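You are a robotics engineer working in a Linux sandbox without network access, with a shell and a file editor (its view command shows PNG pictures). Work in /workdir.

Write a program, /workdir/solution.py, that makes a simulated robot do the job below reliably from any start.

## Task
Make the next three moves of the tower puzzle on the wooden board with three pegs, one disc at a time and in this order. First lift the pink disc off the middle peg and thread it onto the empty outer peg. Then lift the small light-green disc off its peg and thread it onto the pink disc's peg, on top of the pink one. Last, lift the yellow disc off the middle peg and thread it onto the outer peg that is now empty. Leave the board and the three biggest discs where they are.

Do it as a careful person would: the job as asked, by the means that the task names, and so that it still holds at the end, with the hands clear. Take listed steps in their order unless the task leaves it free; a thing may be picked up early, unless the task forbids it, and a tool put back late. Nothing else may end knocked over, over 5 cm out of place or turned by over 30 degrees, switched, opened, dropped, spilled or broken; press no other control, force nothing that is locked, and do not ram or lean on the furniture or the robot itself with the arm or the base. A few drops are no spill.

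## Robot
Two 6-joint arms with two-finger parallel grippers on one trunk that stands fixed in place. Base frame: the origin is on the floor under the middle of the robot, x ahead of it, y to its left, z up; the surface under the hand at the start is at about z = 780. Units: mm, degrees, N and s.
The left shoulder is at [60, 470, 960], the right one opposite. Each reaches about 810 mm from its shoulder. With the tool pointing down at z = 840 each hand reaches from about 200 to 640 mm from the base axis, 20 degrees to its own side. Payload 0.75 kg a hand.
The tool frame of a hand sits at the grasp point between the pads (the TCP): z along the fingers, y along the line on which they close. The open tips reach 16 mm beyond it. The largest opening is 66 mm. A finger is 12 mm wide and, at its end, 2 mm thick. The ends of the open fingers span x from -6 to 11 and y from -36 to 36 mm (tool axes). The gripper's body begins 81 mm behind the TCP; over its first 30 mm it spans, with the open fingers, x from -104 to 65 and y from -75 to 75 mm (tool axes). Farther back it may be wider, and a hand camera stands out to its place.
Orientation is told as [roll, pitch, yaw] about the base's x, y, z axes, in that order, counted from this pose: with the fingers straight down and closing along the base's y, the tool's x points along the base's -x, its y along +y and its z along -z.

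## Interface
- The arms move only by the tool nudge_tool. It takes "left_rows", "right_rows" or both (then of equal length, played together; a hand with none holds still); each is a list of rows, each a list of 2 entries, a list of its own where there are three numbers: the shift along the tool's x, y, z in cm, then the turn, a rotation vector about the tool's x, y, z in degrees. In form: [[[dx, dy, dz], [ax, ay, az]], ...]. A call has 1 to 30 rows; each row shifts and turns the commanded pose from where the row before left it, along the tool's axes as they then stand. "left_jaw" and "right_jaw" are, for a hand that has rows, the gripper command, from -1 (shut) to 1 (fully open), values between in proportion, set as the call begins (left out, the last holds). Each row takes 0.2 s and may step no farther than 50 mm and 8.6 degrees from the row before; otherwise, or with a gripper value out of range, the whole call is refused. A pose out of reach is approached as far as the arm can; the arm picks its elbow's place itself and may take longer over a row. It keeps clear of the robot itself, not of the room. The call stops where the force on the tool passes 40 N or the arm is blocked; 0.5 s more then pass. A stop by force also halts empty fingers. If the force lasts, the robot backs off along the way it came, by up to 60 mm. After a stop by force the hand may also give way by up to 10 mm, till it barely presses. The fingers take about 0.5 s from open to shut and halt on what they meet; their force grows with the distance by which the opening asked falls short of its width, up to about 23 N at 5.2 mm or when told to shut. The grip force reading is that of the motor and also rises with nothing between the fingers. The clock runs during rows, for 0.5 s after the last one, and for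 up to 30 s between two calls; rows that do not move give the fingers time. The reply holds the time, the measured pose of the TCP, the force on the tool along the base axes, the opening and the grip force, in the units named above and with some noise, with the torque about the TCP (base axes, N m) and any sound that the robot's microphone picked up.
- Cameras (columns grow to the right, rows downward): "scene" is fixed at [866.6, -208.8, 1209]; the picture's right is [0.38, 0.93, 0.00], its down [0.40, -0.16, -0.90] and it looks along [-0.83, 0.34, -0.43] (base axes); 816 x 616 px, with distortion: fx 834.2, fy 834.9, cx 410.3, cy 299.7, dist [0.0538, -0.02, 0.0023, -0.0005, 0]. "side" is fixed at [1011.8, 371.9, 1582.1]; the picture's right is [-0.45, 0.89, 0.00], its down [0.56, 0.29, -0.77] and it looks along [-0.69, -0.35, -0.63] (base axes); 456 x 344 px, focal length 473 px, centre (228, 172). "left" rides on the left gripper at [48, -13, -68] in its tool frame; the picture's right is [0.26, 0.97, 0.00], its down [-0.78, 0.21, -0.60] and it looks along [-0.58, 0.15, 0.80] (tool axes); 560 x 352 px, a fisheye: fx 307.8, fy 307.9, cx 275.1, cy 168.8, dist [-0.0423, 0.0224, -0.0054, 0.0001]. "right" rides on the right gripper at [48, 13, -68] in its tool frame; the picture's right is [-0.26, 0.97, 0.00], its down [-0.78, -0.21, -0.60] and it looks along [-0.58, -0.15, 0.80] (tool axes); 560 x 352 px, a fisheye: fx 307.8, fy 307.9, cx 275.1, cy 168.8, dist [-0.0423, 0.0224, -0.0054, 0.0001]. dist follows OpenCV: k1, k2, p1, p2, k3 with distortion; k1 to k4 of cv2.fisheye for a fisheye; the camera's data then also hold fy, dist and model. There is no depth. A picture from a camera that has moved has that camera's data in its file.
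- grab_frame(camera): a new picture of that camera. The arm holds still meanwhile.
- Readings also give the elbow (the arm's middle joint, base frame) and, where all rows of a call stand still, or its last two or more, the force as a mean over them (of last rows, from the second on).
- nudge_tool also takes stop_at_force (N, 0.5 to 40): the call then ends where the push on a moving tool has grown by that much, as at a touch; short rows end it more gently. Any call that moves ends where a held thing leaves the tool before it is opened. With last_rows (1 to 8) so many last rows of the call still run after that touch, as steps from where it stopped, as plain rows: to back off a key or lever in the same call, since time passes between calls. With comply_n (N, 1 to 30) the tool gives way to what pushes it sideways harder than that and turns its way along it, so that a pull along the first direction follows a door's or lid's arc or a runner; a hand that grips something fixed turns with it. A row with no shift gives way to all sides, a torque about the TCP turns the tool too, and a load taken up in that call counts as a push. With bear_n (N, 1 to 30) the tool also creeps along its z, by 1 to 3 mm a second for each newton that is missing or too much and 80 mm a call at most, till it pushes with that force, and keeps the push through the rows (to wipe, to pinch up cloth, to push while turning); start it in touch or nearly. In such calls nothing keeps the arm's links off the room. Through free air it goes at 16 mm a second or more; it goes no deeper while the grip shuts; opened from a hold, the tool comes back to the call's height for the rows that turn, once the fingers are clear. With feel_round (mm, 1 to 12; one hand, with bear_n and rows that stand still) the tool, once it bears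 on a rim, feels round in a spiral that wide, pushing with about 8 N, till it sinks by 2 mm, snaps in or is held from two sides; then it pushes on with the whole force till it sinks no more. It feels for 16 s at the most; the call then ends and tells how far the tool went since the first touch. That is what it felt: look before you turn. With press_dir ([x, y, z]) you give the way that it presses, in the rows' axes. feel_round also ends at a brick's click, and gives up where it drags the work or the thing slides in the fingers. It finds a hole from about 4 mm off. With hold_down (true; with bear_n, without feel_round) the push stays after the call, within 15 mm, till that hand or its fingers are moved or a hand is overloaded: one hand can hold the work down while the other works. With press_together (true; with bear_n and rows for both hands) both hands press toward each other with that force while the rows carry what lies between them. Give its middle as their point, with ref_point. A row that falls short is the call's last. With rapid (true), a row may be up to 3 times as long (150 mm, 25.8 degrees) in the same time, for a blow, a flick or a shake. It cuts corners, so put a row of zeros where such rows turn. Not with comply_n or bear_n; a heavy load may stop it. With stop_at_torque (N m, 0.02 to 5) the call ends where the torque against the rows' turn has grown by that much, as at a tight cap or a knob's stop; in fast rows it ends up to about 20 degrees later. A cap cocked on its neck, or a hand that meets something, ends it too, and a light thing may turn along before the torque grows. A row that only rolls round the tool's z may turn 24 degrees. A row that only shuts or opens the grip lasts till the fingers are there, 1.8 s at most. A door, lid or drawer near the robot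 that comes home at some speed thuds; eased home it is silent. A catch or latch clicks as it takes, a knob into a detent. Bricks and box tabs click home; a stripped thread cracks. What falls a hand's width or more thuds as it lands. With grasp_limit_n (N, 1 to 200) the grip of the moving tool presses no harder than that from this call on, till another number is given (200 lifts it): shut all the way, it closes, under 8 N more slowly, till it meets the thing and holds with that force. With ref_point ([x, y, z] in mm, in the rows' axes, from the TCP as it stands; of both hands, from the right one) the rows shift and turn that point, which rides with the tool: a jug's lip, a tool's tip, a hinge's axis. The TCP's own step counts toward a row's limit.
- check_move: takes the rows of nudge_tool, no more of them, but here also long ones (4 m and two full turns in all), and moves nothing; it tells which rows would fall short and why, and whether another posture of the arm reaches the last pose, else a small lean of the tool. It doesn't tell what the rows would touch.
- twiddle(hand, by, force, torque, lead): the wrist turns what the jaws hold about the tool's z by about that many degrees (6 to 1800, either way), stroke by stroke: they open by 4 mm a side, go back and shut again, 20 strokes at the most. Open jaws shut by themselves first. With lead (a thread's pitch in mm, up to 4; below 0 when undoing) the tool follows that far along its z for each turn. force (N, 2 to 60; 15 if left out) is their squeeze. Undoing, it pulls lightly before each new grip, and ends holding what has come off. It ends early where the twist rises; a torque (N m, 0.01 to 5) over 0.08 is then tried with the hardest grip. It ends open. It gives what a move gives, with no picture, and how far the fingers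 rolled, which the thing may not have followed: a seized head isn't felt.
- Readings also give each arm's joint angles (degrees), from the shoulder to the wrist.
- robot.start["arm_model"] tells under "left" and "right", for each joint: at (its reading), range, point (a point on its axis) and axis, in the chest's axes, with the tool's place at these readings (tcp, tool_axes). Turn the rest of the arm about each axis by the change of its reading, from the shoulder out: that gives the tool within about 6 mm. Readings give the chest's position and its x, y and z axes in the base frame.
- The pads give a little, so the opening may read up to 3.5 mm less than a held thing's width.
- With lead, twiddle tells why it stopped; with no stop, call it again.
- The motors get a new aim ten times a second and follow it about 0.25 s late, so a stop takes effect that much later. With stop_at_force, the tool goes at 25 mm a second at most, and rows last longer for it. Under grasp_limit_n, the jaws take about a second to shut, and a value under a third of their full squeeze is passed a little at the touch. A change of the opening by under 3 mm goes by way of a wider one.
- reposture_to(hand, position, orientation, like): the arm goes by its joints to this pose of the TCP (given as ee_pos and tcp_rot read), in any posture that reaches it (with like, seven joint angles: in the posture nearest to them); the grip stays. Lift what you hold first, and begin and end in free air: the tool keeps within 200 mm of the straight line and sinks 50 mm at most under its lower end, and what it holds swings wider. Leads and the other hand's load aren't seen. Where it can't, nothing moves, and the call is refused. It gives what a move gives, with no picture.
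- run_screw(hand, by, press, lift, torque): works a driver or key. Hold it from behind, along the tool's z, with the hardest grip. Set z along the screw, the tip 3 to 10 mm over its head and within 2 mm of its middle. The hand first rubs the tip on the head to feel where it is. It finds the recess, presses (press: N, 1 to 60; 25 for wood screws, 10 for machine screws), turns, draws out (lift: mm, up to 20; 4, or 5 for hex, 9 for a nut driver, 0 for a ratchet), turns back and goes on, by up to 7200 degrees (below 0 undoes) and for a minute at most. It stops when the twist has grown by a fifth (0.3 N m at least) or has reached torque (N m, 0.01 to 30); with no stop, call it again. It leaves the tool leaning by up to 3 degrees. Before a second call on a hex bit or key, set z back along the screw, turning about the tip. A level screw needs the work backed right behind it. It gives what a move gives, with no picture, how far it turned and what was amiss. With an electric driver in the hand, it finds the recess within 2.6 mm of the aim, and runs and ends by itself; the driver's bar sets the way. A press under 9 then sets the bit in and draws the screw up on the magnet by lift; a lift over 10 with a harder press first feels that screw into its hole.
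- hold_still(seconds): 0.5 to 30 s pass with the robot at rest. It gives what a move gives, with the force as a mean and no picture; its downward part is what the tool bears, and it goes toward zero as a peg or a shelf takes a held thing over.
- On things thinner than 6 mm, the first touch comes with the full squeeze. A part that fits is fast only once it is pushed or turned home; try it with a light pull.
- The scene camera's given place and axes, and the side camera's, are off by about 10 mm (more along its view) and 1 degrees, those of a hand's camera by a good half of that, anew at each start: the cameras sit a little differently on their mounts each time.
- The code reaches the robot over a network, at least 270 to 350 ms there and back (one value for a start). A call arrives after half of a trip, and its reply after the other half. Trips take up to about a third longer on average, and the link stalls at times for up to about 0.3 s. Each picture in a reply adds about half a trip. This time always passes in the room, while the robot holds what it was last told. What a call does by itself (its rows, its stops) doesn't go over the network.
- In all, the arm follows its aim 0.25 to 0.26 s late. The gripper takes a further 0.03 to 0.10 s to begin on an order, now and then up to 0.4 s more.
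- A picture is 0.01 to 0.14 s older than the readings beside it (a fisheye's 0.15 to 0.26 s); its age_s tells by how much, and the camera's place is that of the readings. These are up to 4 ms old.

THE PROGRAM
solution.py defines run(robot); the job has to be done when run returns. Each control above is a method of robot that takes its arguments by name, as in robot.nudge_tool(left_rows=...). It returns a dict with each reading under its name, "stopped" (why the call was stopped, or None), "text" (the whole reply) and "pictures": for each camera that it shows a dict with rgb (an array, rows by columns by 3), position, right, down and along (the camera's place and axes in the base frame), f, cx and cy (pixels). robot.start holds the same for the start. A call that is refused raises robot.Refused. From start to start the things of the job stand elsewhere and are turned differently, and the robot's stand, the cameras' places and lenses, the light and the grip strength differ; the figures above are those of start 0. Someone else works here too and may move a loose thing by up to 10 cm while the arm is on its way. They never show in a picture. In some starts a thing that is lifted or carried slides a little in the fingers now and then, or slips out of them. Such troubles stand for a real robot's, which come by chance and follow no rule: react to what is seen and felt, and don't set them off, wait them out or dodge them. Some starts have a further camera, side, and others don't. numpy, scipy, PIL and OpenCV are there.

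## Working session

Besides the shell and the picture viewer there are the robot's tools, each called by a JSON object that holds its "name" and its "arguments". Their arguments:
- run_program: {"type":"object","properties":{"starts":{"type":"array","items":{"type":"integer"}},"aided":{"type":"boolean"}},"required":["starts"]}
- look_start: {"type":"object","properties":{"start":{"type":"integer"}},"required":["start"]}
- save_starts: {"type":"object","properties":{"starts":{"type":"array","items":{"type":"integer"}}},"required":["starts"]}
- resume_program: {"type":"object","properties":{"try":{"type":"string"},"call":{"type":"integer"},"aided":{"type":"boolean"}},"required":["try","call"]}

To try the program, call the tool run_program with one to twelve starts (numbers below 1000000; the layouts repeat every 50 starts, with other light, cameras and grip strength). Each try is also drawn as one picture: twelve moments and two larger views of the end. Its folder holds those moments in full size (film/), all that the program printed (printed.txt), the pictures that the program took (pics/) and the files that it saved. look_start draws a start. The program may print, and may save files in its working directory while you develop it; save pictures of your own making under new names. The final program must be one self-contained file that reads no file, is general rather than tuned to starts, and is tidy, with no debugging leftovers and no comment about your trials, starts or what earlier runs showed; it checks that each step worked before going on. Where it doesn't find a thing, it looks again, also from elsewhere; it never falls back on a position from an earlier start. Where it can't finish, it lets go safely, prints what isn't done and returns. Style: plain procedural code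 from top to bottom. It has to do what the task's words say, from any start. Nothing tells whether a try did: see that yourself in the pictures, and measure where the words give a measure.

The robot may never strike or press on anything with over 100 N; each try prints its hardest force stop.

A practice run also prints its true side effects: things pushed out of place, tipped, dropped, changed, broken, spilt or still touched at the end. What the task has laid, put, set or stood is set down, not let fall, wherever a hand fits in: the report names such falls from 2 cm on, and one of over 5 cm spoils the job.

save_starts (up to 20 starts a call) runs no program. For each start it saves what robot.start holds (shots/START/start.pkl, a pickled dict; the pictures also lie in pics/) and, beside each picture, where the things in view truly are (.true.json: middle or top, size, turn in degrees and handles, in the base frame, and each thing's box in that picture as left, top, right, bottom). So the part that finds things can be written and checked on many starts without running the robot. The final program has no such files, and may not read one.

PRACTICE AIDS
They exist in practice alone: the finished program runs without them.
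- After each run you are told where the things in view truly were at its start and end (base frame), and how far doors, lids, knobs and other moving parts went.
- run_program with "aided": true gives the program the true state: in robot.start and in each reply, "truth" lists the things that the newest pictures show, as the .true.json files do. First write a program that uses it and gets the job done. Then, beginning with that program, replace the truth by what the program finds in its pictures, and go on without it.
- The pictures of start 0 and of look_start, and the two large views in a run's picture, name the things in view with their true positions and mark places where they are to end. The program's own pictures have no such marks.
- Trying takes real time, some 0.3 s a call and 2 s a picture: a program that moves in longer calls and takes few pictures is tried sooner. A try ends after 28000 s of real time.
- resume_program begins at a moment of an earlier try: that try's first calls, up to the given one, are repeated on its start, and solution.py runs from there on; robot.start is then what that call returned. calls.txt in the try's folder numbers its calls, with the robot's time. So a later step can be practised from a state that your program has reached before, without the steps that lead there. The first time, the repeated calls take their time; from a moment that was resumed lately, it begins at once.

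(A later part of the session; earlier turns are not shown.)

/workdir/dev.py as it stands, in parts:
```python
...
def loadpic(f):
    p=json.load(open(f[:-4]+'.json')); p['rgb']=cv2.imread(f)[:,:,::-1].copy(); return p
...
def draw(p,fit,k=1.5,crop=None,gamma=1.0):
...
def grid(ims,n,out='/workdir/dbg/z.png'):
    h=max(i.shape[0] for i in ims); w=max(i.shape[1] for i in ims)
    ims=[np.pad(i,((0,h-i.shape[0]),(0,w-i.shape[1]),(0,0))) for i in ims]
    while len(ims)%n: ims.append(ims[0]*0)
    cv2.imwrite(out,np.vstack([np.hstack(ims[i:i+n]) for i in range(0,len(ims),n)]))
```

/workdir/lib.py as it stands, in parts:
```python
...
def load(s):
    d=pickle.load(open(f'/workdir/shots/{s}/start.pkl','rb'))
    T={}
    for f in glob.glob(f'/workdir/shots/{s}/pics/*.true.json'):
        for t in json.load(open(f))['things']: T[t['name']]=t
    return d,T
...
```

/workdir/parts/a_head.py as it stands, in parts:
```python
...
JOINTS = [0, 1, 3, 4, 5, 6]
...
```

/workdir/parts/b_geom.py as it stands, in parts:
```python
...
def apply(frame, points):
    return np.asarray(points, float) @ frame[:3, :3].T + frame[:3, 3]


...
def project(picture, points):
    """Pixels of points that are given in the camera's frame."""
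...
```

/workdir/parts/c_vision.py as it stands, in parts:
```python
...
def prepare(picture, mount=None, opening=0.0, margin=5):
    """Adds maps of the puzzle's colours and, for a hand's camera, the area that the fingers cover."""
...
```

```bash
cd /workdir && cat parts/e_job.py parts/z_dev.py dev.py build.py
```

```text
# ---------------------------------------------------------------- looking

def trace(*words):
    pass


def upright(frame):
    """The nearest pose of a board that lies flat on the table."""
    return pose(turn(UP * np.arctan2(frame[1, 0] - frame[0, 1], frame[0, 0] + frame[1, 1])),
                np.r_[frame[:2, 3], TABLE_Z + BOARD_THICK])


def stacked_discs(job):
    return {name: resting_pose(peg, level) for peg, names in job["stacks"].items() for level, name in enumerate(names)}


def convincing(fit):
    if fit is None:
        return False
    peg_share, peg_count = share_seen(fit, "peg")
    return peg_share > 0.55 and peg_count >= 25 and fit["samples"]["good"].mean() > 0.5


def locate_from_room(job, pictures):
    """Places the board roughly from a picture of a fixed camera."""
    for picture in pictures:
        camera = camera_pose(picture)
        fit = find_puzzle(prepare(picture), camera, stacked_discs(job))
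        if convincing(fit):
            job["board"] = upright(camera @ fit["view"])
            return True
    return False


def look(robot, job, arm, search=False):
    """Takes a picture with the hand's camera and notes where the tool and a held disc truly are."""
    raw = robot.grab_frame(camera=arm["hand"])["pictures"][arm["hand"]]
    if len(arm["shots"]) < 4:
        arm["shots"].append((raw, arm["opening"]))
        arm["mount"], share = measure_mount(arm["shots"], arm["stated_mount"])
        trace("mount", six_of(arm["mount"] @ inverse(arm["stated_mount"]))[:3], share)
    picture = prepare(raw, arm["mount"], arm["opening"])
    camera = true_pose(arm) @ arm["mount"]
    view, discs, held = inverse(camera) @ job["board"], stacked_discs(job), job["held"]
    loose = {}
    if held:
        discs[held] = inverse(job["board"]) @ true_pose(arm) @ job["in_hand"]
        loose[held] = (3.0, 3.0, 6.0)
    if search:
        fit = find_puzzle(picture, camera, discs)
    else:
        fit = fit_puzzle(picture, view, discs, (5, 2), loose, held)
        if not convincing(fit) and not held:
            fit = fit_puzzle(picture, search_view(picture, view, discs, 6.0, 3.0), discs, (8, 3), loose, held)
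    trace("fit", dict(fit=fit, view=view, discs=discs, read=arm["read"], joints=arm["joints"], mount=arm["mount"],
                      opening=arm["opening"], held=held, board=job["board"], camera=camera_pose(raw), hand=arm["hand"]))
    if not convincing(fit):
        return None
    tool = job["board"] @ inverse(fit["view"]) @ inverse(arm["mount"])
    arm["shift_error"], arm["turn_error"] = tool[:3, 3] - arm["read"][:3, 3], tool[:3, :3] @ arm["read"][:3, :3].T
    if held:
        job["in_hand"] = arm["mount"] @ fit["view"] @ fit["discs"][held]
    return fit


# ---------------------------------------------------------------- the moves

def work_point(job):
    return job["in_hand"][:3, 3] if job["held"] else GRIP_POINT


def where(job, arm):
    """The held disc's middle, or the empty hand's grip point, in the puzzle's frame."""
    return apply(inverse(job["board"]) @ true_pose(arm), work_point(job))


def go(robot, job, arm, point, rotation=None, step=30.0):
    rotation = true_pose(arm)[:3, :3] if rotation is None else rotation
    stopped = move(robot, arm, holding(rotation, apply(job["board"], point), work_point(job)), step)
    trace("go", point, where(job, arm) - point, stopped)
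    return stopped


def settle_at(robot, job, arm, point, rotation, sideways, height):
    for _ in range(6):
        go(robot, job, arm, point, rotation, 12.0)
        fit = look(robot, job, arm)
        miss = where(job, arm) - point
        if fit and np.linalg.norm(miss[:2]) < sideways and abs(miss[2]) < height:
            return fit
        rotation = None
    return None


def slide(robot, job, arm, foot, heights, rotation):
    for height in heights:
        go(robot, job, arm, foot + UP * height, rotation, 8.0)
        look(robot, job, arm)


def park(robot, arm):
    now = true_pose(arm)
    move(robot, arm, pose(now[:3, :3], np.r_[now[:2, 3], max(now[2, 3], 1010)]), 40)
    move(robot, arm, pose(TOOL_DOWN, [330, arm["side"] * 420, 1060]), 40)


def survey(robot, job, arm):
    set_opening(robot, arm, FULL_OPENING)
    centre = job["board"][:3, 3]
    move(robot, arm, pose(leaning(25, 0), [centre[0] - 85, centre[1], 985]), 40)
    return look(robot, job, arm, search=True)


def run_job(robot):
    start = robot.start
    job = {"stacks": {-1: ["light-green"], 0: ["blue", "orange", "green", "yellow", "pink"], 1: []}, "held": None}
    arms = [new_arm(start, hand) for hand in ("left", "right")]
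    for arm in arms:
        picture = start["pictures"][arm["hand"]]
        arm["stated_mount"] = inverse(arm["read"]) @ camera_pose(picture)
        arm["shots"].append((picture, arm["opening"]))
    locate_from_room(job, [start["pictures"][name] for name in ("scene", "side") if name in start["pictures"]])
    trace("board", job["board"][:3, 3], np.degrees(turn_of(job["board"][:3, :3])))
    working = None
    for name, source, target in (("pink", 0, 1), ("light-green", -1, 1), ("yellow", 0, -1)):
        discs = stacked_discs(job)
        first, last = discs.pop(name)[:3, 3], resting_pose(target, len(job["stacks"][target]))[:3, 3]
        opening = 2 * DISC_RADIUS[name] + 9
        plans = [plan_holds(arm, job["board"], puzzle_columns(job["board"], discs),
                            [apply(job["board"], first), apply(job["board"], last)], opening) for arm in arms]
        costs = [np.inf if plan is None else plan[0] + 5 * (arm is not working) for plan, arm in zip(plans, arms)]
        arm = arms[int(np.argmin(costs))]
        if arm is not working:
            park(robot, arms[1 - int(np.argmin(costs))])
            survey(robot, job, arm)
            working = arm
        _, lean, headings = plan_holds(arm, job["board"], puzzle_columns(job["board"], discs),
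                                       [apply(job["board"], first), apply(job["board"], last)], opening)
        trace("plan", name, arm["hand"], lean, headings)
        pick, put = (leaning(lean, heading) for heading in headings)
        go(robot, job, arm, peg_foot(source) + UP * OVER_PEGS, pick)
        set_opening(robot, arm, opening)
        look(robot, job, arm)
        slide(robot, job, arm, peg_foot(source), np.linspace(OVER_PEGS, first[2] + 16, 4)[1:], pick)
        settle_at(robot, job, arm, first + UP * 0.5, pick, 1.0, 0.8)
        reply = set_opening(robot, arm, 0)
        trace("grip", arm["opening"], reply[arm["hand"] + "_gripper_force"], reply["stopped"])
        job["in_hand"] = inverse(true_pose(arm)) @ job["board"] @ pose(np.eye(3), first)
        job["held"] = job["stacks"][source].pop()
        look(robot, job, arm)
        slide(robot, job, arm, peg_foot(source), np.linspace(first[2], OVER_PEGS, 6)[1:], pick)
        go(robot, job, arm, peg_foot(target) + UP * OVER_PEGS, put)
        look(robot, job, arm)
        settle_at(robot, job, arm, peg_foot(target) + UP * (PEG_HEIGHT + 14), put, 1.0, 3.0)
        slide(robot, job, arm, peg_foot(target), np.linspace(PEG_HEIGHT - 8, last[2] + 10, 5), put)
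        slide(robot, job, arm, peg_foot(target), [last[2] + 0.5], put)
        set_opening(robot, arm, opening)
        job["stacks"][target].append(name)
        job["held"] = None
        look(robot, job, arm)
        go(robot, job, arm, peg_foot(target) + UP * OVER_PEGS, put, 20.0)
    park(robot, working)


import pickle, time, traceback
np.set_printoptions(precision=1, suppress=True, linewidth=200)
LOG = []
STATE = {"truth": "", "calls": 0}


def trace(*words):
    if words[0] == "fit":
        d = words[1]; fit = d["fit"]; d["call"] = STATE["calls"]
        LOG.append(("fit", d))
        if fit is None:
            print("   fit None"); return
        tool = inverse(fit["view"]) @ inverse(d["mount"]); pred = inverse(d["view"]) @ inverse(d["mount"])
        text = "   #%d see %s d%s r%s q%.2f peg%.2f/%d" % (STATE["calls"], apply(tool, GRIP_POINT), apply(tool, GRIP_POINT) - apply(pred, GRIP_POINT),
            np.degrees(turn_of(tool[:3, :3] @ pred[:3, :3].T)), fit["samples"]["good"].mean(), *share_seen(fit, "peg"))
        if d["held"]:
            f = fit["discs"][d["held"]]
            text += " DISC %s tilt%s hand%s %.2f" % (f[:3, 3], np.degrees(f[:2, 2]), (inverse(tool) @ f)[:3, 3], share_seen(fit, d["held"])[0])
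        print(text, STATE["truth"]); STATE["truth"] = ""
    else:
        print(*words)


class Proxy:
    def __init__(self, robot):
        self.robot, self.start, self.Refused, self.last = robot, robot.start, robot.Refused, {}
        self.note(robot.start)

    def note(self, r):
        for t in r.get("truth") or []:
            if t["name"] in ("wooden peg board", "pink disc", "small green disc", "yellow disc"):
                v = (tuple(t["centre"]), t.get("tilt"), t["yaw"] if "board" in t["name"] else 0)
                if self.last.get(t["name"]) != v:
                    STATE["truth"] += " T:%s%s/%s/%s" % (t["name"][0].upper(), [int(x) for x in v[0]], v[1], v[2])
                self.last[t["name"]] = v

    def __getattr__(self, name):
        def call(**kw):
            r = getattr(self.robot, name)(**kw)
            STATE["calls"] += 1
            LOG.append((name, kw, {k: v for k, v in r.items() if k != "pictures"}))
            if name == "grab_frame":
                self.note(r)
            if r.get("stopped") or "sound" in r["text"] or "heard" in r["text"]:
                print("  !!", name, r["stopped"], [l for l in r["text"].split("\n") if "sound" in l or "heard" in l])
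            return r
        return call


def run(robot):
    t = time.time()
    try:
        run_job(Proxy(robot))
    except Exception:
        print(traceback.format_exc())
    print("real time %.0f" % (time.time() - t))
    pickle.dump(LOG, open("log.pkl", "wb"))
import glob, json, pickle, time, os, sys
_src=''.join(open(f).read() for f in sorted(glob.glob('/workdir/parts/[a-y]_*.py')))
exec(compile(_src,'parts','exec'))
np.set_printoptions(precision=2,suppress=True,linewidth=200)
from lib import load
def loadpic(f):
    p=json.load(open(f[:-4]+'.json')); p['rgb']=cv2.imread(f)[:,:,::-1].copy(); return p
def true_board(T):
    b=T['wooden peg board']; return pose(turn([0,0,np.radians(b['yaw']+90)]),[b['centre'][0],b['centre'][1],792.])
def start_discs():
    d={n:resting_pose(0,i) for i,n in enumerate(['blue','orange','green','yellow','pink'])}; d['light-green']=resting_pose(-1,0); return d
def nominal_mount(h):
    s=1 if h=='right' else -1
    return camera_pose(dict(position=[48,13*s,-68],right=[-.26*s,.97,0],down=[-.78,-.21*s,-.6],along=[-.58,-.15*s,.8]))
def draw(p,fit,k=1.5,crop=None,gamma=1.0):
    im=np.clip(255*(p['rgb'][:,:,::-1]/255.)**gamma,0,255).astype(np.uint8)
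    if 'fingers' in p:
        e=cv2.Canny(p['fingers'].astype(np.uint8)*255,50,100)>0; im[e]=(255,128,0)
    im=cv2.resize(im,None,fx=k,fy=k,interpolation=cv2.INTER_CUBIC)
    if fit is not None:
        s=fit['samples']
        for u,g in zip(s['pixels'],s['good']):
            cv2.circle(im,tuple(np.round(((u+.5)*k-.5)*8).astype(int).tolist()),8,(0,255,0) if g else (0,0,255),-1,cv2.LINE_AA,3)
    return im
def grid(ims,n,out='/workdir/dbg/z.png'):
    h=max(i.shape[0] for i in ims); w=max(i.shape[1] for i in ims)
    ims=[np.pad(i,((0,h-i.shape[0]),(0,w-i.shape[1]),(0,0))) for i in ims]
    while len(ims)%n: ims.append(ims[0]*0)
    cv2.imwrite(out,np.vstack([np.hstack(ims[i:i+n]) for i in range(0,len(ims),n)]))
import glob,sys
names=sys.argv[2:] or sorted(glob.glob('/workdir/parts/[a-z]_*.py'))
open(sys.argv[1],'w').write(''.join(open(f).read() for f in names))
```

```bash
cd /workdir && cut -c1-230 runs/005_start0/printed.txt | head -150; ls runs/005_start0 runs/005_start0/film
```

```text
board [437.2  17.4 792. ] [ 0.   0.  -2.8]
mount [ 8.1  1.5 -9.2] 0.967741935483871
   #5 see [-66.7   2.3 183.5] d[17.9  7.2  1.8] r[ 0.2 -0.  -0.8] q0.93 peg0.99/140  T:P[421, 12, 861]/0/0 T:S[418, -56, 800]/0/0 T:Y[422, 11, 846]/0/0 T:W[421, 12, 852]/0/-92.0
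plan pink left 45 [np.float64(-0.0), np.float64(-15.0)]
go [  0.   0. 155.] [-1.2  0.3 -2.8] None
mount [ 8.1  1.6 -9.1] 0.9838709677419355
   #8 see [ -1.9   0.1 150.6] d[-0.9 -0.4 -0.2] r[-0.1 -0.2 -0.1] q0.98 peg0.98/125 
go [  0.    0.  131.6] [0.5 1.2 0.7] None
mount [ 8.   1.6 -9. ] 0.9838709677419355
   #10 see [  0.3   1.2 131.4] d[-0.3 -0.  -0.9] r[ 0.1 -0.   0.1] q0.99 peg0.98/189 
go [  0.    0.  108.2] [-0.3 -0.5  0.7] None
   #12 see [ -0.2  -0.4 109.8] d[0.1 0.1 0.8] r[-0.1  0.  -0.1] q0.94 peg0.99/219 
go [ 0.   0.  84.9] [ 0.1 -0.  -0.2] None
   #14 see [-0.2 -0.1 84.4] d[-0.3 -0.1 -0.2] r[-0. -0. -0.] q0.90 peg1.00/235 
go [ 0.   0.  69.4] [0.2 0.1 0. ] None
   #16 see [ 0.1  0.1 69.3] d[-0.1 -0.  -0.1] r[ 0.   0.1 -0. ] q0.84 peg1.00/226 
grip 38.0 22.8 None
   #18 see [ 0.3  0.3 67.7] d[ 0.1 -0.5  0.1] r[-0.  -0.  -0.1] q0.82 peg0.97/234 DISC [ 2.4  1.5 68.6] tilt[3.8 2.6] hand[ 2.6  1.1 11.7] 0.42 
go [ 0.   0.  86.1] [ 0.6  0.4 -1.2] None
   #20 see [-1.2 -0.4 84. ] d[ 0.2  0.4 -0. ] r[-0.   0.   0.1] q0.94 peg0.99/227 DISC [ 0.1  0.2 84.8] tilt[-0.2  0.7] hand[ 3.2  0.5 11.2] 0.59  T:P[419, 12, 877]/0/0 T:Y[421, 11, 846]/0/0
go [  0.    0.  103.3] [-0.1  0.2 -1.1] None
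   #22 see [ -1.2  -0.4 101.9] d[0.3 0.  0.5] r[-0.1  0.1  0.1] q0.98 peg1.00/223 DISC [ -0.2   0.1 102.9] tilt[-0.1 -0.3] hand[ 3.4  0.4 10.8] 0.90  T:P[419, 12, 895]/0/0 T:Y[419, 12, 846]/0/0
go [  0.    0.  120.5] [-0.2 -0.5 -0.4] None
   #24 see [ -0.9  -0.9 118.8] d[ 0.1  0.1 -0.3] r[ 0.  -0.2  0. ] q0.99 peg0.99/203 DISC [ -0.2  -0.5 119.7] tilt[-0.3 -0.3] hand[ 3.6  0.3 10.7] 0.98  T:P[419, 11, 912]/0/0
go [  0.    0.  137.8] [-0.7  0.2  0.1] None
   #26 see [ -1.3  -0.3 137.2] d[ 0.2 -0.1  0.2] r[ 0.1 -0.1  0. ] q0.99 peg0.99/153 DISC [ -0.2   0.1 138. ] tilt[-0.5  0.1] hand[ 3.4  0.3 11. ] 1.00  T:P[419, 12, 930]/0/0
go [  0.   0. 155.] [-0.3 -0.1  0.5] None
   #28 see [ -1.3  -0.5 154.6] d[ 0.1  0.  -0.1] r[-0.  0. -0.] q1.00 peg1.00/113 DISC [  0.1   0.  155.3] tilt[-0.6  0.4] hand[ 3.2  0.4 11.3] 1.00  T:P[419, 12, 948]/0/0
go [  0.  68. 155.] [-2.1  0.   1.9] None
   #30 see [ -3.7  68.3 155.5] d[-0.2  0.3 -0.6] r[-0.1 -0.2 -0. ] q1.00 peg1.00/91 DISC [ -2.4  68.4 156.4] tilt[-1.   0.4] hand[ 3.3  0.4 11.1] 1.00  T:P[419, 81, 949]/0/0
go [  0.  68. 147.] [ 0.2 -0.  -0.2] None
   #32 see [ -1.   67.5 146.2] d[ 0.1 -0.4  0.3] r[ 0.1  0.1 -0.1] q1.00 peg1.00/112 DISC [  0.2  67.6 147. ] tilt[-0.4 -0. ] hand[ 3.3  0.3 11. ] 1.00  T:P[422, 80, 939]/0/0
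go [  0.  68. 125.] [ 0.  -0.7  0.1] None
   #34 see [ -1.2  67.4 124.1] d[-0.   0.2 -0.2] r[-0.  -0.1  0. ] q0.98 peg1.00/150 DISC [ -0.2  67.6 125.1] tilt[-0.1  0.4] hand[ 3.4  0.4 10.8] 0.93  T:P[422, 80, 917]/0/0
go [ 0.  68.  98.2] [ 0.3 -1.   0.9] None
   #36 see [-1.3 66.9 98.1] d[-0.5 -0.  -0.1] r[-0.   0.   0.2] q0.97 peg0.99/193 DISC [ 0.1 67.  99. ] tilt[-0.9  0.7] hand[ 3.2  0.4 11.1] 0.88  T:P[422, 79, 891]/0/0
go [ 0.  68.  71.3] [ 0.3  0.3 -0.4] None
   #38 see [-1.2 68.1 70. ] d[-0.1 -0.1  0. ] r[0.  0.3 0. ] q0.95 peg1.00/203 DISC [-0.1 68.1 70.9] tilt[-0.2 -0.3] hand[ 3.4  0.3 10.9] 0.94  T:P[422, 80, 863]/0/0 T:S[417, -56, 800]/0/0 T:W[420, 12, 852]/0/-92.0
go [ 0.  68.  44.5] [0.7 0.4 0.5] None
   #40 see [-1.  68.2 43.8] d[-0.7 -0.2 -0.3] r[ 0.  -0.2  0.1] q0.88 peg0.93/156 DISC [ 0.  68.2 44.7] tilt[-0.8 -0.3] hand[ 3.4  0.3 10.9] 1.00  T:P[423, 80, 837]/0/0
go [ 0.  68.  17.6] [-0.3  0.7 -1.3] None
   #42 see [-1.2 68.7 15.4] d[ 0.1  0.1 -0.1] r[ 0.1  0.2 -0. ] q0.81 peg0.84/93 DISC [ 0.4 68.8 16.3] tilt[-0.  0.] hand[ 3.1  0.4 11.3] 0.92  T:P[422, 81, 809]/0/0
go [ 0.  68.   8.2] [-0.5 -0.8  0.4] None
   #44 see [-0.8 66.9  7.9] d[ 1.2 -0.2  0.3] r[ 0.  -0.2 -0.4] q0.86 peg0.83/88 DISC [ 0.7 67.   8.8] tilt[-1.2  0.3] hand[ 3.1  0.4 11.2] 0.82  T:P[421, 79, 801]/1/0 T:Y[418, 12, 846]/0/0
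   #46 see [-1.7 65.9  7.9] d[-0.4 -0.5  0.1] r[0.1 0.3 0.2] q0.91 peg0.83/85  T:P[422, 80, 800]/0/0 T:Y[419, 12, 846]/0/0 T:W[420, 13, 852]/0/-92.0
go [  0.  68. 155.] [0.3 0.2 1.9] None
plan light-green left 50 [np.float64(-0.0), np.float64(-10.0)]
go [  0. -68. 155.] [ 0.8 -0.6 -1.6] None
   #50 see [  1.  -69.4 154.5] d[ 0.1 -0.4  0.8] r[-0.1 -0.3 -0.1] q0.98 peg0.98/162 
go [  0.  -68.  111.2] [-0.2  0.1 -1. ] None
   #52 see [ -0.5 -67.9 110.6] d[-0.3 -0.   0.3] r[-0.1  0.1 -0.1] q0.97 peg0.98/234 
go [  0.  -68.   67.4] [-0.4  0.7 -0.5] None
   #54 see [ -0.8 -67.6  66.4] d[-0.4 -0.2 -0.5] r[ 0.2  0.  -0.1] q0.83 peg0.90/223 
go [  0.  -68.   23.6] [ 0.9 -0.7  0.5] None
   #56 see [  0.8 -69.   24.5] d[-0.1 -0.3  0.4] r[-0.2  0.2 -0.1] q0.72 peg0.77/128 
go [  0.  -68.    8.2] [0.4 0.8 0. ] None
   #58 see [  0.1 -67.3   7.9] d[-0.3 -0.1 -0.3] r[-0.   0.2 -0. ] q0.71 peg0.69/83 
grip 33.3 23.0 None
   #60 see [  0.4 -67.8   7.9] d[0.2 0.1 0.2] r[-0.  -0.3  0.1] q0.68 peg0.67/89 DISC [  1.1 -67.3   8. ] tilt[2.4 1.7] hand[ 4.3  0.5 11.3] 0.76  T:S[417, -55, 800]/1/0
go [  0.  -68.   37.1] [ 0.3  1.9 -7.1] None
   #62 see [  0.5 -68.1  30.7] d[ 0.9 -1.5  0.7] r[ 0.  -0.2  0.2] q0.74 peg0.77/142 DISC [  1.9 -67.6  30.7] tilt[1.2 0.5] hand[ 3.8  0.5 11.9] 0.88  T:P[421, 82, 800]/0/0 T:S[417, -54, 824]/2/0 T:Y[418, 14, 846]/0/0 T:W[420, 14,
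go [  0.  -68.   66.6] [-0.3 -1.5  1. ] None
   #64 see [ -1.1 -68.9  66.6] d[ 0.7  1.1 -0.9] r[ 0.2 -0.   0.3] q0.83 peg0.88/209 DISC [ -0.6 -68.6  66.9] tilt[ 0.8 -0.9] hand[ 4.3  0.2 11. ] 0.86  T:P[421, 81, 800]/0/0 T:S[415, -55, 859]/1/0 T:W[419, 14, 852]/0/-93.0
go [  0.  -68.   96.1] [0.6 0.2 0.7] None
   #66 see [  1.  -67.9  96.8] d[0.9 0.1 0.3] r[-0.1  0.1  0.3] q0.90 peg0.95/216 DISC [  1.5 -67.6  97.1] tilt[ 0.4 -0.4] hand[ 4.2  0.3 11. ] 0.90  T:S[416, -54, 889]/1/0 T:Y[417, 13, 846]/0/0
go [  0.  -68.  125.5] [-0.3  0.4  1.1] None
   #68 see [ -0.4 -67.9 126.3] d[ 0.5  0.  -0.1] r[ 0.  -0.1  0.1] q0.96 peg0.97/193 DISC [  0.5 -67.5 126.6] tilt[-0.8 -0.5] hand[ 4.   0.4 11.3] 0.87  T:S[414, -54, 919]/1/0
go [  0. -68. 155.] [ 0.3 -0.3 -0.7] None
   #70 see [ -0.9 -68.6 153.9] d[-0.3  0.2 -0.1] r[ 0.1 -0.   0. ] q0.94 peg0.98/164 DISC [  0.1 -68.2 154.2] tilt[-0.9 -0.7] hand[ 3.9  0.3 11.4] 0.82  T:S[414, -55, 947]/1/0
go [  0.  68. 155.] [-2.9  2.5  4.1] None
   #72 see [ -4.4  70.5 157.9] d[-0.5  0.3 -1. ] r[-0.1  0.1 -0. ] q0.98 peg1.00/73 DISC [ -3.3  70.8 158.2] tilt[-1.1 -0.6] hand[ 3.8  0.4 11.5] 0.94  T:S[417, 85, 950]/1/0
go [  0.  68. 147.] [-0.2  2.5 -3.4] None
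   #74 see [ -1.6  70.  143.7] d[-0.2 -0.3  0.4] r[0.2 0.1 0. ] q0.99 peg1.00/97 DISC [ -0.6  70.2 144. ] tilt[-0.9 -1.8] hand[ 3.9  0.4 11.3] 0.96  T:S[420, 84, 936]/2/0
go [  0.  68. 147.] [ 0.4 -1.3 -0.6] None
   #76 see [ -0.5  66.4 145.9] d[ 0.1 -0.  -0.2] r[-0.1  0.1 -0. ] q0.98 peg1.00/99 DISC [  0.5  66.7 146.3] tilt[-1.  -1.4] hand[ 3.9  0.4 11.3] 0.94  T:S[421, 80, 938]/1/0
go [  0.  68. 147.] [ 0.5 -0.7  2. ] None
   #78 see [ -0.5  67.3 148.5] d[ 0.   0.2 -0.2] r[0.  0.1 0. ] q0.99 peg1.00/93 DISC [  0.7  67.6 148.8] tilt[-1.1 -1.5] hand[ 3.8  0.4 11.5] 0.96  T:S[421, 81, 941]/2/0
go [  0.  68. 125.] [-0.4  0.1  0. ] None
   #80 see [ -0.9  67.8 124.4] d[ 0.7 -0.1 -0.3] r[-0.1  0.1  0. ] q0.97 peg1.00/132 DISC [  0.   68.1 124.8] tilt[-0.7 -1.1] hand[ 3.9  0.4 11.2] 0.88  T:S[420, 82, 917]/1/0 T:W[419, 14, 853]/0/-93.0
go [  0.  68. 102.] [ 1.  -0.2 -1.7] None
   #82 see [ -0.9  67.5 100.3] d[-1.   0.1  0.4] r[ 0.  -0.5  0. ] q1.00 peg1.00/174 DISC [ -0.4  67.7 100.7] tilt[-0.9 -1.1] hand[ 4.2  0.3 10.9] 0.98  T:S[420, 81, 893]/1/0 T:Y[417, 14, 846]/0/0 T:W[419, 14, 852]/0/-93.0
go [ 0. 68. 79.] [-0.1  1.  -0.7] None
   #84 see [-0.5 68.7 77.9] d[ 0.2 -0.  -0. ] r[0.  0.1 0.1] q0.97 peg0.99/184 DISC [ 0.6 69.  78.2] tilt[-0.5 -1.1] hand[ 3.9  0.4 11.3] 0.98  T:S[421, 83, 870]/1/0
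go [ 0. 68. 56.] [-0.   0.7 -0.5] None
   #86 see [-1.1 68.  54.7] d[-0.  -0.5 -0.5] r[ 0.1  0.1 -0.1] q0.88 peg0.99/167 DISC [ 0.2 68.4 55. ] tilt[ 0.1 -0.9] hand[ 3.8  0.6 11.5] 0.74  T:P[420, 81, 800]/0/0 T:S[420, 82, 847]/2/0
go [ 0. 68. 33.] [ 0.2 -0.7  0.2] None
   #88 see [-1.4 67.  33.3] d[-0.3  0.1  0.5] r[0.  0.3 0.1] q0.70 peg0.83/115 DISC [ 0.4 67.5 33.7] tilt[2.  0.1] hand[ 3.4  0.7 11.9] 0.42  T:S[420, 81, 826]/1/0 T:W[418, 14, 852]/0/-93.0
go [ 0.  68.  23.5] [ 0.1 -0.3  0.2] None
   #90 see [-1.6 67.2 23.3] d[ 0.   0.  -0.1] r[ 0.  -0.1 -0. ] q0.72 peg0.83/95 DISC [ 2.  67.9 23.6] tilt[5.8 0.4] hand[ 2.3  1.1 13.3] 0.55  T:S[420, 81, 816]/1/0
   #92 see [-1.7 67.5 23. ] d[ 0.2 -0.1 -0. ] r[-0. -0.  0.] q0.74 peg0.84/95  T:S[420, 82, 815]/0/0
go [  0.  68. 155.] [-0.6 -0.5  1.6] None
mount [-6.7 -1.5 -0.6] 0.967741935483871
   #98 see [-69.2   5.8 181. ] d[21.   5.7  3. ] r[-2.3 -1.1  4. ] q0.97 peg0.98/129 
plan yellow right 45 [np.float64(0.0), np.float64(20.0)]
go [  0.   0. 155.] [-3.8  2.8  2.1] None
mount [-6.7 -1.5 -0.6] 0.9758064516129032
   #101 see [ -5.3   3.8 155.7] d[-2.2  0.7  0.8] r[-1.3 -0.2 -0.4] q1.00 peg1.00/84 
go [  0.    0.  126.5] [ 0.3 -0.2 -0.5] None
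mount [-6.7 -1.5 -0.6] 0.9758064516129032
   #103 see [  0.2   0.1 126. ] d[-0.2  0.3 -0.1] r[ 0.  -0.2 -0. ] q1.00 peg1.00/156 
go [ 0.  0. 98.] [-0.   0.3  0.6] None
   #105 see [-0.2  0.7 98.6] d[-0.1  0.4 -0.1] r[0.1 0.3 0.1] q1.00 peg1.00/223 
go [ 0.   0.  69.6] [ 0.5 -0.1 -0.1] None
   #107 see [ 0.2  0.1 68.8] d[-0.3  0.2 -0.7] r[-0.1 -0.   0.1] q0.98 peg1.00/243 
go [ 0.   0.  54.1] [ 0.2  0.6 -0.1] None
   #109 see [ 0.2  0.8 54. ] d[0.  0.2 0.1] r[0.  0.2 0.1] q0.90 peg0.96/193 
grip 41.9 23.0 None
   #111 see [ 0.3  0.3 52.9] d[0.3 0.1 0.3] r[ 0.  0. -0.] q0.86 peg0.94/197 DISC [-1.6 -0.1 53.9] tilt[-0.2  0.2] hand[ 5.4 -0.2  8.8] 0.96  T:S[419, 82, 815]/0/0 T:Y[416, 14, 846]/0/0
go [ 0.   0.  73.8] [ -1.3  -4.  -14.2] None
   #113 see [ 1.9 -1.1 58.8] d[1.4 2.6 0.1] r[ 0.1 -0.1  0.1] q0.90 peg0.96/214 DISC [ 0.1 -1.4 59.8] tilt[0.2 1.4] hand[ 5.4 -0.3  8.8] 0.96  T:P[419, 79, 800]/0/0 T:S[418, 79, 815]/0/0 T:Y[416, 10, 852]/2/0 T:W[417, 11, 852]/0/-
go [ 0.   0.  94.1] [-1.   0.1  0. ] None
   #115 see [ 1.2  0.3 93.4] d[ 0.3 -0.1  0.1] r[-0.1 -0.1 -0.1] q0.99 peg1.00/208 DISC [-0.6  0.  94.3] tilt[-0.6  0.3] hand[ 5.4 -0.3  8.9] 0.96  T:P[418, 79, 800]/0/0 T:Y[416, 11, 886]/0/0
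go [  0.    0.  114.4] [ 0.9 -1.1 -0.2] None
   #117 see [  2.8  -0.9 113.4] d[ 0.2 -0.1  0.1] r[-0.1 -0.3 -0. ] q0.98 peg0.99/151 DISC [  1.   -1.2 114.4] tilt[-0.9  0.4] hand[ 5.4 -0.3  8.8] 0.96  T:Y[417, 10, 906]/0/0
go [  0.    0.  134.7] [-0.1 -0.8 -0. ] None
   #119 see [  1.8  -0.3 134.1] d[0.1 0.1 0.4] r[ 0.1  0.1 -0. ] q0.98 peg1.00/113 DISC [ -0.1  -0.6 135.1] tilt[-0.3  0.2] hand[ 5.4 -0.2  8.8] 0.96  T:Y[416, 10, 927]/0/0
go [  0.   0. 155.] [-0.4  0.8 -0.2] None
   #121 see [  1.    0.4 153.5] d[-0.5 -0.7 -0.4] r[-0.   0.1 -0.1] q0.99 peg1.00/79 DISC [ -0.7   0.1 154.4] tilt[-0.4  0.2] hand[ 5.4 -0.3  9. ] 0.98  T:Y[415, 11, 947]/0/0
go [  0. -68. 155.] [0.1 0.4 5.4] None
   #123 see [  1.1 -66.4 158.2] d[-0.4  0.3 -1.4] r[-0.2 -0.1  0.1] q0.92 peg1.00/60 DISC [ -0.2 -67.2 159.1] tilt[-0.7 -0.5] hand[ 5.3 -0.2  9. ] 0.87  T:Y[413, -56, 951]/1/0
go [  0. -68. 147.] [-0.1  0.8 -0.6] None
   #125 see [  0.9 -66.5 145. ] d[-0.4 -0.1 -0.4] r[ 0.2 -0.5  0.1] q0.93 peg1.00/83 DISC [ -0.8 -67.3 146.1] tilt[-0.4  0.1] hand[ 5.4 -0.1  8.7] 0.85  T:Y[413, -56, 938]/1/0
go [  0. -68. 147.] [-0.2  0.4  1.2] None
   #127 see [  1.8 -66.6 147.7] d[0.3 0.2 0.5] r[-0.1 -0.1  0. ] q0.92 peg1.00/78 DISC [  0.1 -67.5 148.8] tilt[-0.5  0.2] hand[ 5.4 -0.1  8.6] 0.84  T:Y[414, -57, 940]/1/0
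go [  0. -68. 125.] [ 0.6 -0.7  0.1] None
   #129 see [  1.9 -67.5 123.8] d[-0.4  0.3 -0.2] r[0.  0.1 0.2] q0.92 peg0.97/92 DISC [  0.4 -68.4 124.8] tilt[-0.3  0.3] hand[ 5.3 -0.2  8.8] 0.85  T:Y[414, -58, 916]/0/0
go [  0.  -68.   98.2] [ 0.3 -0.3  0.7] None
   #131 see [  1.1 -67.1  97.6] d[-0.8  0.3 -0.2] r[ 0.2 -0.5  0.1] q0.93 peg0.96/153 DISC [ -0.5 -67.9  98.6] tilt[-0.7 -0.4] hand[ 5.3 -0.2  8.8] 0.85  T:Y[413, -57, 890]/0/0
go [  0.  -68.   71.3] [ 0.8 -0.5 -0. ] None
   #133 see [  1.6 -67.9  69.7] d[-0.8 -0.2 -0.6] r[ 0.1  0.  -0.1] q0.93 peg0.94/167 DISC [ -0.  -68.8  70.7] tilt[-0.2  0. ] hand[ 5.4 -0.2  8.7] 0.88  T:Y[414, -58, 863]/0/0
go [  0.  -68.   44.5] [ 0.9 -0.4 -0.5] None
   #135 see [  1.7 -67.3  43.1] d[-0.8  0.2  0.2] r[ 0.   0.  -0.1] q0.81 peg0.98/130 DISC [  0.2 -68.2  44.2] tilt[-0.3  0.1] hand[ 5.3 -0.3  8.8] 0.89  T:Y[415, -57, 836]/1/0
go [  0.  -68.   17.6] [ 0.3 -0.5 -0.2] None
   #137 see [  1.6 -67.3  16.5] d[-0.3  0.2  0. ] r[-0.1  0.1  0. ] q0.76 peg0.79/84 DISC [  0.4 -68.2  17.4] tilt[-0.5  0.1] hand[ 5.1 -0.3  9.1] 0.89  T:Y[414, -57, 810]/0/0
go [  0.  -68.    8.2] [ 0.  -0.4  0.7] None
   #139 see [  0.8 -67.4   7.9] d[-0.4  0.1 -0. ] r[-0.1  0.4 -0.2] q0.82 peg0.75/79 DISC [ -0.8 -68.4   9. ] tilt[0.2 0.2] hand[ 5.4 -0.3  8.7] 0.80  T:Y[414, -57, 801]/0/0
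   #141 see [  0.2 -65.1   7.5] d[-0.3  1.2 -0.3] r[-0.1  0.3 -0.2] q0.83 peg0.75/76  T:P[419, 77, 800]/0/0 T:S[419, 77, 815]/0/0 T:Y[414, -58, 800]/0/0 T:W[417, 10, 852]/0/-93.0
go [  0. -68. 155.] [-0.1 -0.5  1.6] None
real time 529
runs/005_start0:
calls.txt
film
film.png
log.pkl
pics
printed.txt
solution.py

runs/005_start0/film:
00_0s.png
01_14s.png
02_35s.png
03_49s.png
04_69s.png
05_79s.png
06_98s.png
07_112s.png
08_137s.png
09_154s.png
10_183s.png
11_202s.png
```

View /workdir/start0/pics/000_scene.png

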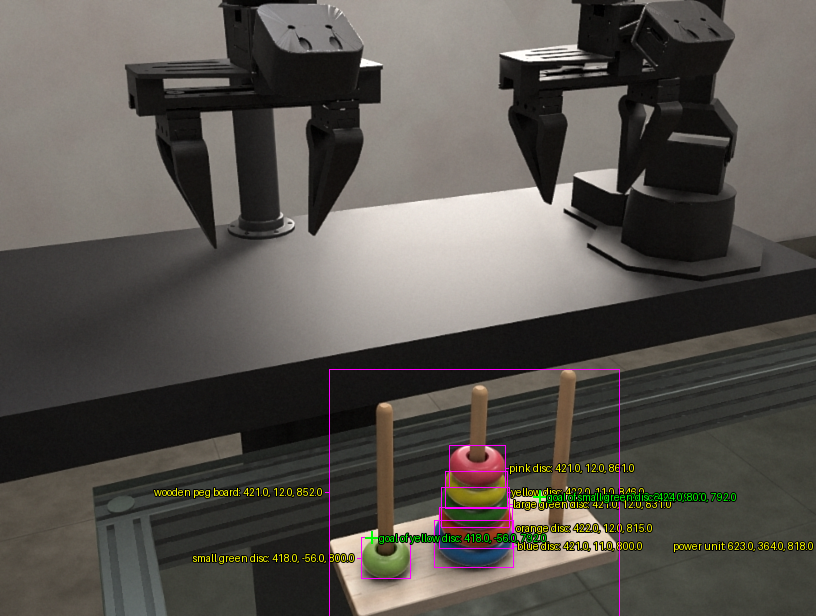

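```bash
cd /workdir && cat > an1.py <<'E'
exec(open('dev.py').read())
L=pickle.load(open(sys.argv[1]+'/log.pkl','rb'))
lo,hi=int(sys.argv[2]),int(sys.argv[3])
n=0
for e in L:
    if e[0]=='fit': continue
    n+=1
    if lo<=n<=hi and e[0]!='grab_frame':
        kw,r=e[1],e[2]
        h='left' if 'left_rows' in kw else 'right'
        rows=np.array(kw[h+'_rows']).reshape(-1,6)*[10,10,10,1,1,1]
        print(n,h,len(rows),'sum',rows.sum(0),kw.get(h+'_jaw'),'t',r['clock'])
        print('    q',np.array(r[h+'_joint angles'])[JOINTS],'p',r[h+'_ee_pos'],'F',r[h+'_force'],'T',r[h+'_ft_torque'])
        if len(sys.argv)>4: print(rows)
E
python3 an1.py runs/005_start0 104 118; python3 an1.py runs/005_start0 112 112 v;  python3 an1.py runs/005_start0 57 65;python3 an1.py runs/005_start0 15 21
```

```text
104 right 6 sum [19.45 -2.07 20.16 -0.08  0.4  -0.02] None t 149.4
    q [ 65.7  41.7  68.1 -47.   58.8  92. ] p [414.3, 11.1, 898.0] F [2.3, 5.9, 6.1] T [-0.19, 0.17, -0.22]
106 right 6 sum [21.94 -0.62 18.86  0.12 -0.31 -0.22] None t 151.9
    q [ 65.7  44.2  69.6 -49.3  56.4  95.9] p [414.8, 10.2, 868.9] F [2.6, 5.8, 5.4] T [-0.19, 0.15, -0.24]
108 right 4 sum [10.27 -0.98 10.44  0.09  0.03  0.06] None t 154.1
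    q [ 65.8  45.6  69.9 -50.1  55.3  97.5] p [414.9, 10.8, 854.0] F [3.9, 4.6, 5.3] T [-0.19, 0.12, -0.23]
110 right 3 sum [0 0 0 0 0 0] -1.0 t 156.2
    q [ 65.8  45.8  70.  -50.3  55.4  97.7] p [414.5, 10.2, 852.6] F [-3.5, -9.7, 3.6] T [0.19, -0.11, 0.26]
112 right 5 sum [-28.1    3.14 -21.09  -0.5   -0.62   1.61] None t 158.6
    q [ 65.6  45.3  69.2 -48.7  57.2  95.3] p [414.7, 6.5, 858.4] F [-2.2, -3.3, -8.5] T [0.18, -0.12, 0.23]
114 right 7 sum [-20.64   4.   -26.03  -1.14  -0.7    0.44] None t 161.5
    q [ 65.9  42.   68.9 -48.2  59.1  93.8] p [413.6, 7.9, 892.7] F [-0.3, -2.9, -7.9] T [0.2, -0.14, 0.22]
116 right 5 sum [-16.71  -0.84 -12.08  -0.     0.14   0.14] None t 163.9
    q [ 65.7  40.4  67.9 -47.   60.6  91.2] p [415.0, 6.6, 912.7] F [-0.8, -2.5, -9.7] T [0.21, -0.13, 0.21]
118 right 5 sum [-13.2    2.37 -15.36  -0.26   0.44  -0.01] None t 166.4
    q [ 65.7  38.9  66.3 -45.3  62.5  88.3] p [414.0, 7.1, 933.0] F [-1.5, -3.6, -9.1] T [0.15, -0.14, 0.21]
112 right 5 sum [-28.1    3.14 -21.09  -0.5   -0.62   1.61] None t 158.6
    q [ 65.6  45.3  69.2 -48.7  57.2  95.3] p [414.7, 6.5, 858.4] F [-2.2, -3.3, -8.5] T [0.18, -0.12, 0.23]
[[-13.29   1.76  -7.71  -0.57  -0.46   1.53]
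 [ -4.93   0.46  -4.46   0.02  -0.05   0.03]
 [ -4.94   0.46  -4.46   0.02  -0.05   0.03]
 [ -4.94   0.46  -4.46   0.02  -0.05   0.03]
 [  0.     0.     0.     0.     0.     0.  ]]
57 left 4 sum [14.65 -0.92  7.87 -0.16 -0.04  0.33] None t 81.6
    q [ 69.3  60.1  53.6 -56.   60.7  97.5] p [412.7, -54.2, 808.7] F [-7.1, 18.6, 5.6] T [0.19, 0.09, 0.31]
59 left 3 sum [0 0 0 0 0 0] -1.0 t 83.8
    q [ 69.3  60.2  53.5 -56.1  60.6  97.5] p [412.7, -54.6, 808.6] F [-4.1, 10.0, 5.1] T [0.18, 0.07, 0.36]
61 left 7 sum [-40.83  -4.5  -32.75   1.03  -0.6   -1.43] None t 86.6
    q [ 69.4  58.1  53.2 -54.8  62.6  94.6] p [412.0, -53.5, 830.7] F [1.8, -2.9, -7.8] T [-0.18, -0.07, -0.32]
63 left 7 sum [-23.37   2.42 -22.49   0.44   0.33   0.06] None t 89.7
    q [ 69.4  53.8  54.  -53.1  63.6  91.6] p [409.7, -55.2, 867.5] F [9.0, -23.3, -7.0] T [-0.26, -0.11, -0.33]
65 left 7 sum [-28.27  -1.13 -19.07   0.36  -0.34  -0.71] None t 92.7
    q [ 69.3  51.3  53.2 -52.   65.4  88.8] p [410.9, -54.4, 897.4] F [0.9, -1.9, -8.4] T [-0.22, -0.15, -0.29]
15 left 3 sum [10.53  0.19 10.86 -0.05  0.09 -0.06] None t 25.7
    q [ 64.9  40.7  76.3 -52.1  54.5  94.2] p [416.3, 11.5, 871.1] F [0.4, -3.8, 6.1] T [0.27, 0.15, 0.36]
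17 left 3 sum [0 0 0 0 0 0] -1.0 t 28.4
    q [ 64.9  40.7  76.5 -52.2  54.2  94.5] p [416.5, 12.3, 869.4] F [-2.9, 7.3, 4.7] T [-0.17, 0.13, -0.07]
19 left 5 sum [-30.06  -8.82 -33.58   1.91  -1.08  -2.  ] None t 30.7
    q [ 65.   39.3  75.7 -50.7  55.8  92.6] p [414.7, 11.3, 885.7] F [2.0, 1.1, -9.4] T [-0.27, -0.07, -0.32]
21 left 4 sum [-12.77  -0.16 -13.18  -0.11  -0.16   0.23] None t 32.9
    q [ 65.1  38.   74.4 -49.4  57.8  90.1] p [414.5, 11.2, 903.1] F [0.7, 1.2, -9.5] T [-0.25, -0.1, -0.32]
```

```bash
cd /workdir && python3 - <<'E'
import pickle
L=pickle.load(open('runs/005_start0/log.pkl','rb'))
c=[e for e in L if e[0]!='fit']
print(c[109][2]['text']); print(c[111][2]['text']); print(c[110][2]['text'][:1500]); print(c[110][2].keys())
E
cat shots/0/*scene*.true.json 2>/dev/null | head -c 2500; ls shots/0
```

```text
clock: 156.2
left_ee_pos: [310.7, 417.1, 1066.1]
left_tcp_rot: [-1.6, -1.6, 0.4]
left_force: [4.4, -1.3, -0.4]
left_mean force: [5.17, -1.56, -1.01]
left_ft_torque: [0.02, -0.15, 0.04]
left_grip_width: 44.2
left_gripper_force: 0.1
left_joint angles: [10.9, -20.7, 0.0, 109.9, 1.3, 88.9, 11.3]
left_elbow: [11.0, 480.0, 1262.1]
right_ee_pos: [414.5, 10.2, 852.6]
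right_tcp_rot: [5.0, -43.8, -7.3]
right_force: [-3.5, -9.7, 3.6]
right_mean force: [-1.35, -5.62, 3.61]
right_ft_torque: [0.19, -0.11, 0.26]
right_grip_width: 41.9
right_gripper_force: 23.0
right_joint angles: [65.8, 45.8, 0.0, 70.0, -50.3, 55.4, 97.7]
right_elbow: [165.2, -236.0, 1126.9]
right joints allow a turn about the tool's z of: [70.0, -270.0]
chest position: [0.1, -0.0, 959.9]
chest axes: [[1.0, 0.0, 0.0], [0.0, 1.0, 0.0], [0.0, 0.0, 1.0]]
clock: 158.6
left_ee_pos: [310.7, 417.2, 1066.2]
left_tcp_rot: [-1.6, -1.7, 0.4]
left_force: [5.4, -1.4, 0.3]
left_ft_torque: [0.03, -0.12, 0.07]
left_grip_width: 44.2
left_gripper_force: 0.1
left_joint angles: [10.9, -20.7, 0.0, 109.9, 1.3, 88.9, 11.3]
left_elbow: [10.1, 480.1, 1262.0]
right_ee_pos: [414.7, 6.5, 858.4]
right_tcp_rot: [3.1, -43.1, -6.4]
right_force: [-2.2, -3.3, -8.5]
right_ft_torque: [0.18, -0.12, 0.23]
right_grip_width: 41.9
right_gripper_force: 23.1
right_joint angles: [65.6, 45.3, 0.0, 69.2, -48.7, 57.2, 95.3]
right_elbow: [165.1, -237.8, 1128.9]
right joints allow a turn about the tool's z of: [80.0, -270.0]
chest position: [0.1, -0.0, 959.9]
chest axes: [[1.0, 0.0, 0.0], [0.0, 1.0, 0.0], [0.0, 0.0, 1.0]]
taken
dict_keys(['stopped', 'text', 'taken', 'truth'])
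pics
start.pkl
```

```bash
cd /workdir && cat > runlib.py <<'E'
exec(open('/workdir/dev.py').read())
def fits_of(run):
    L=pickle.load(open(run+'/log.pkl','rb'))
    pics=sorted(glob.glob(run+'/pics/*.png'))
    pics=[p for p in pics if not os.path.basename(p).startswith('000')]
    out=[];k=-1
    for e in L:
        if e[0]=='grab_frame': k+=1
        if e[0]=='fit':
            d=dict(e[1]); d['file']=pics[k]; out.append(d)
    return out
def pic_of(d,margin=5):
    return prepare(loadpic(d['file']),d['mount'],d['opening'],margin)
E
python3 - <<'E'
exec(open('/workdir/runlib.py').read())
F=fits_of('runs/005_start0')
print(len(F),[ (d['call'],os.path.basename(d['file'])) for d in F][:8])
ims=[]
for d in F:
    if d['call'] in (18,20,88,90,62,111):
        p=pic_of(d); im=draw(p,d['fit'],3,gamma=0.8)
        c=project(p,apply(d['fit']['view'],d['fit']['discs'][d['held']][:3,3]))*3
        x0=int(np.clip(c[0]-330,0,560*3-660)); y0=int(np.clip(c[1]-330,0,352*3-620))
        ims.append(im[y0:y0+620,x0:x0+660])
grid(ims,3)
E
```

```text
65 [(5, '006_left.png'), (8, '010_left.png'), (10, '012_left.png'), (12, '015_left.png'), (14, '017_left.png'), (16, '019_left.png'), (18, '022_left.png'), (20, '024_left.png')]
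```

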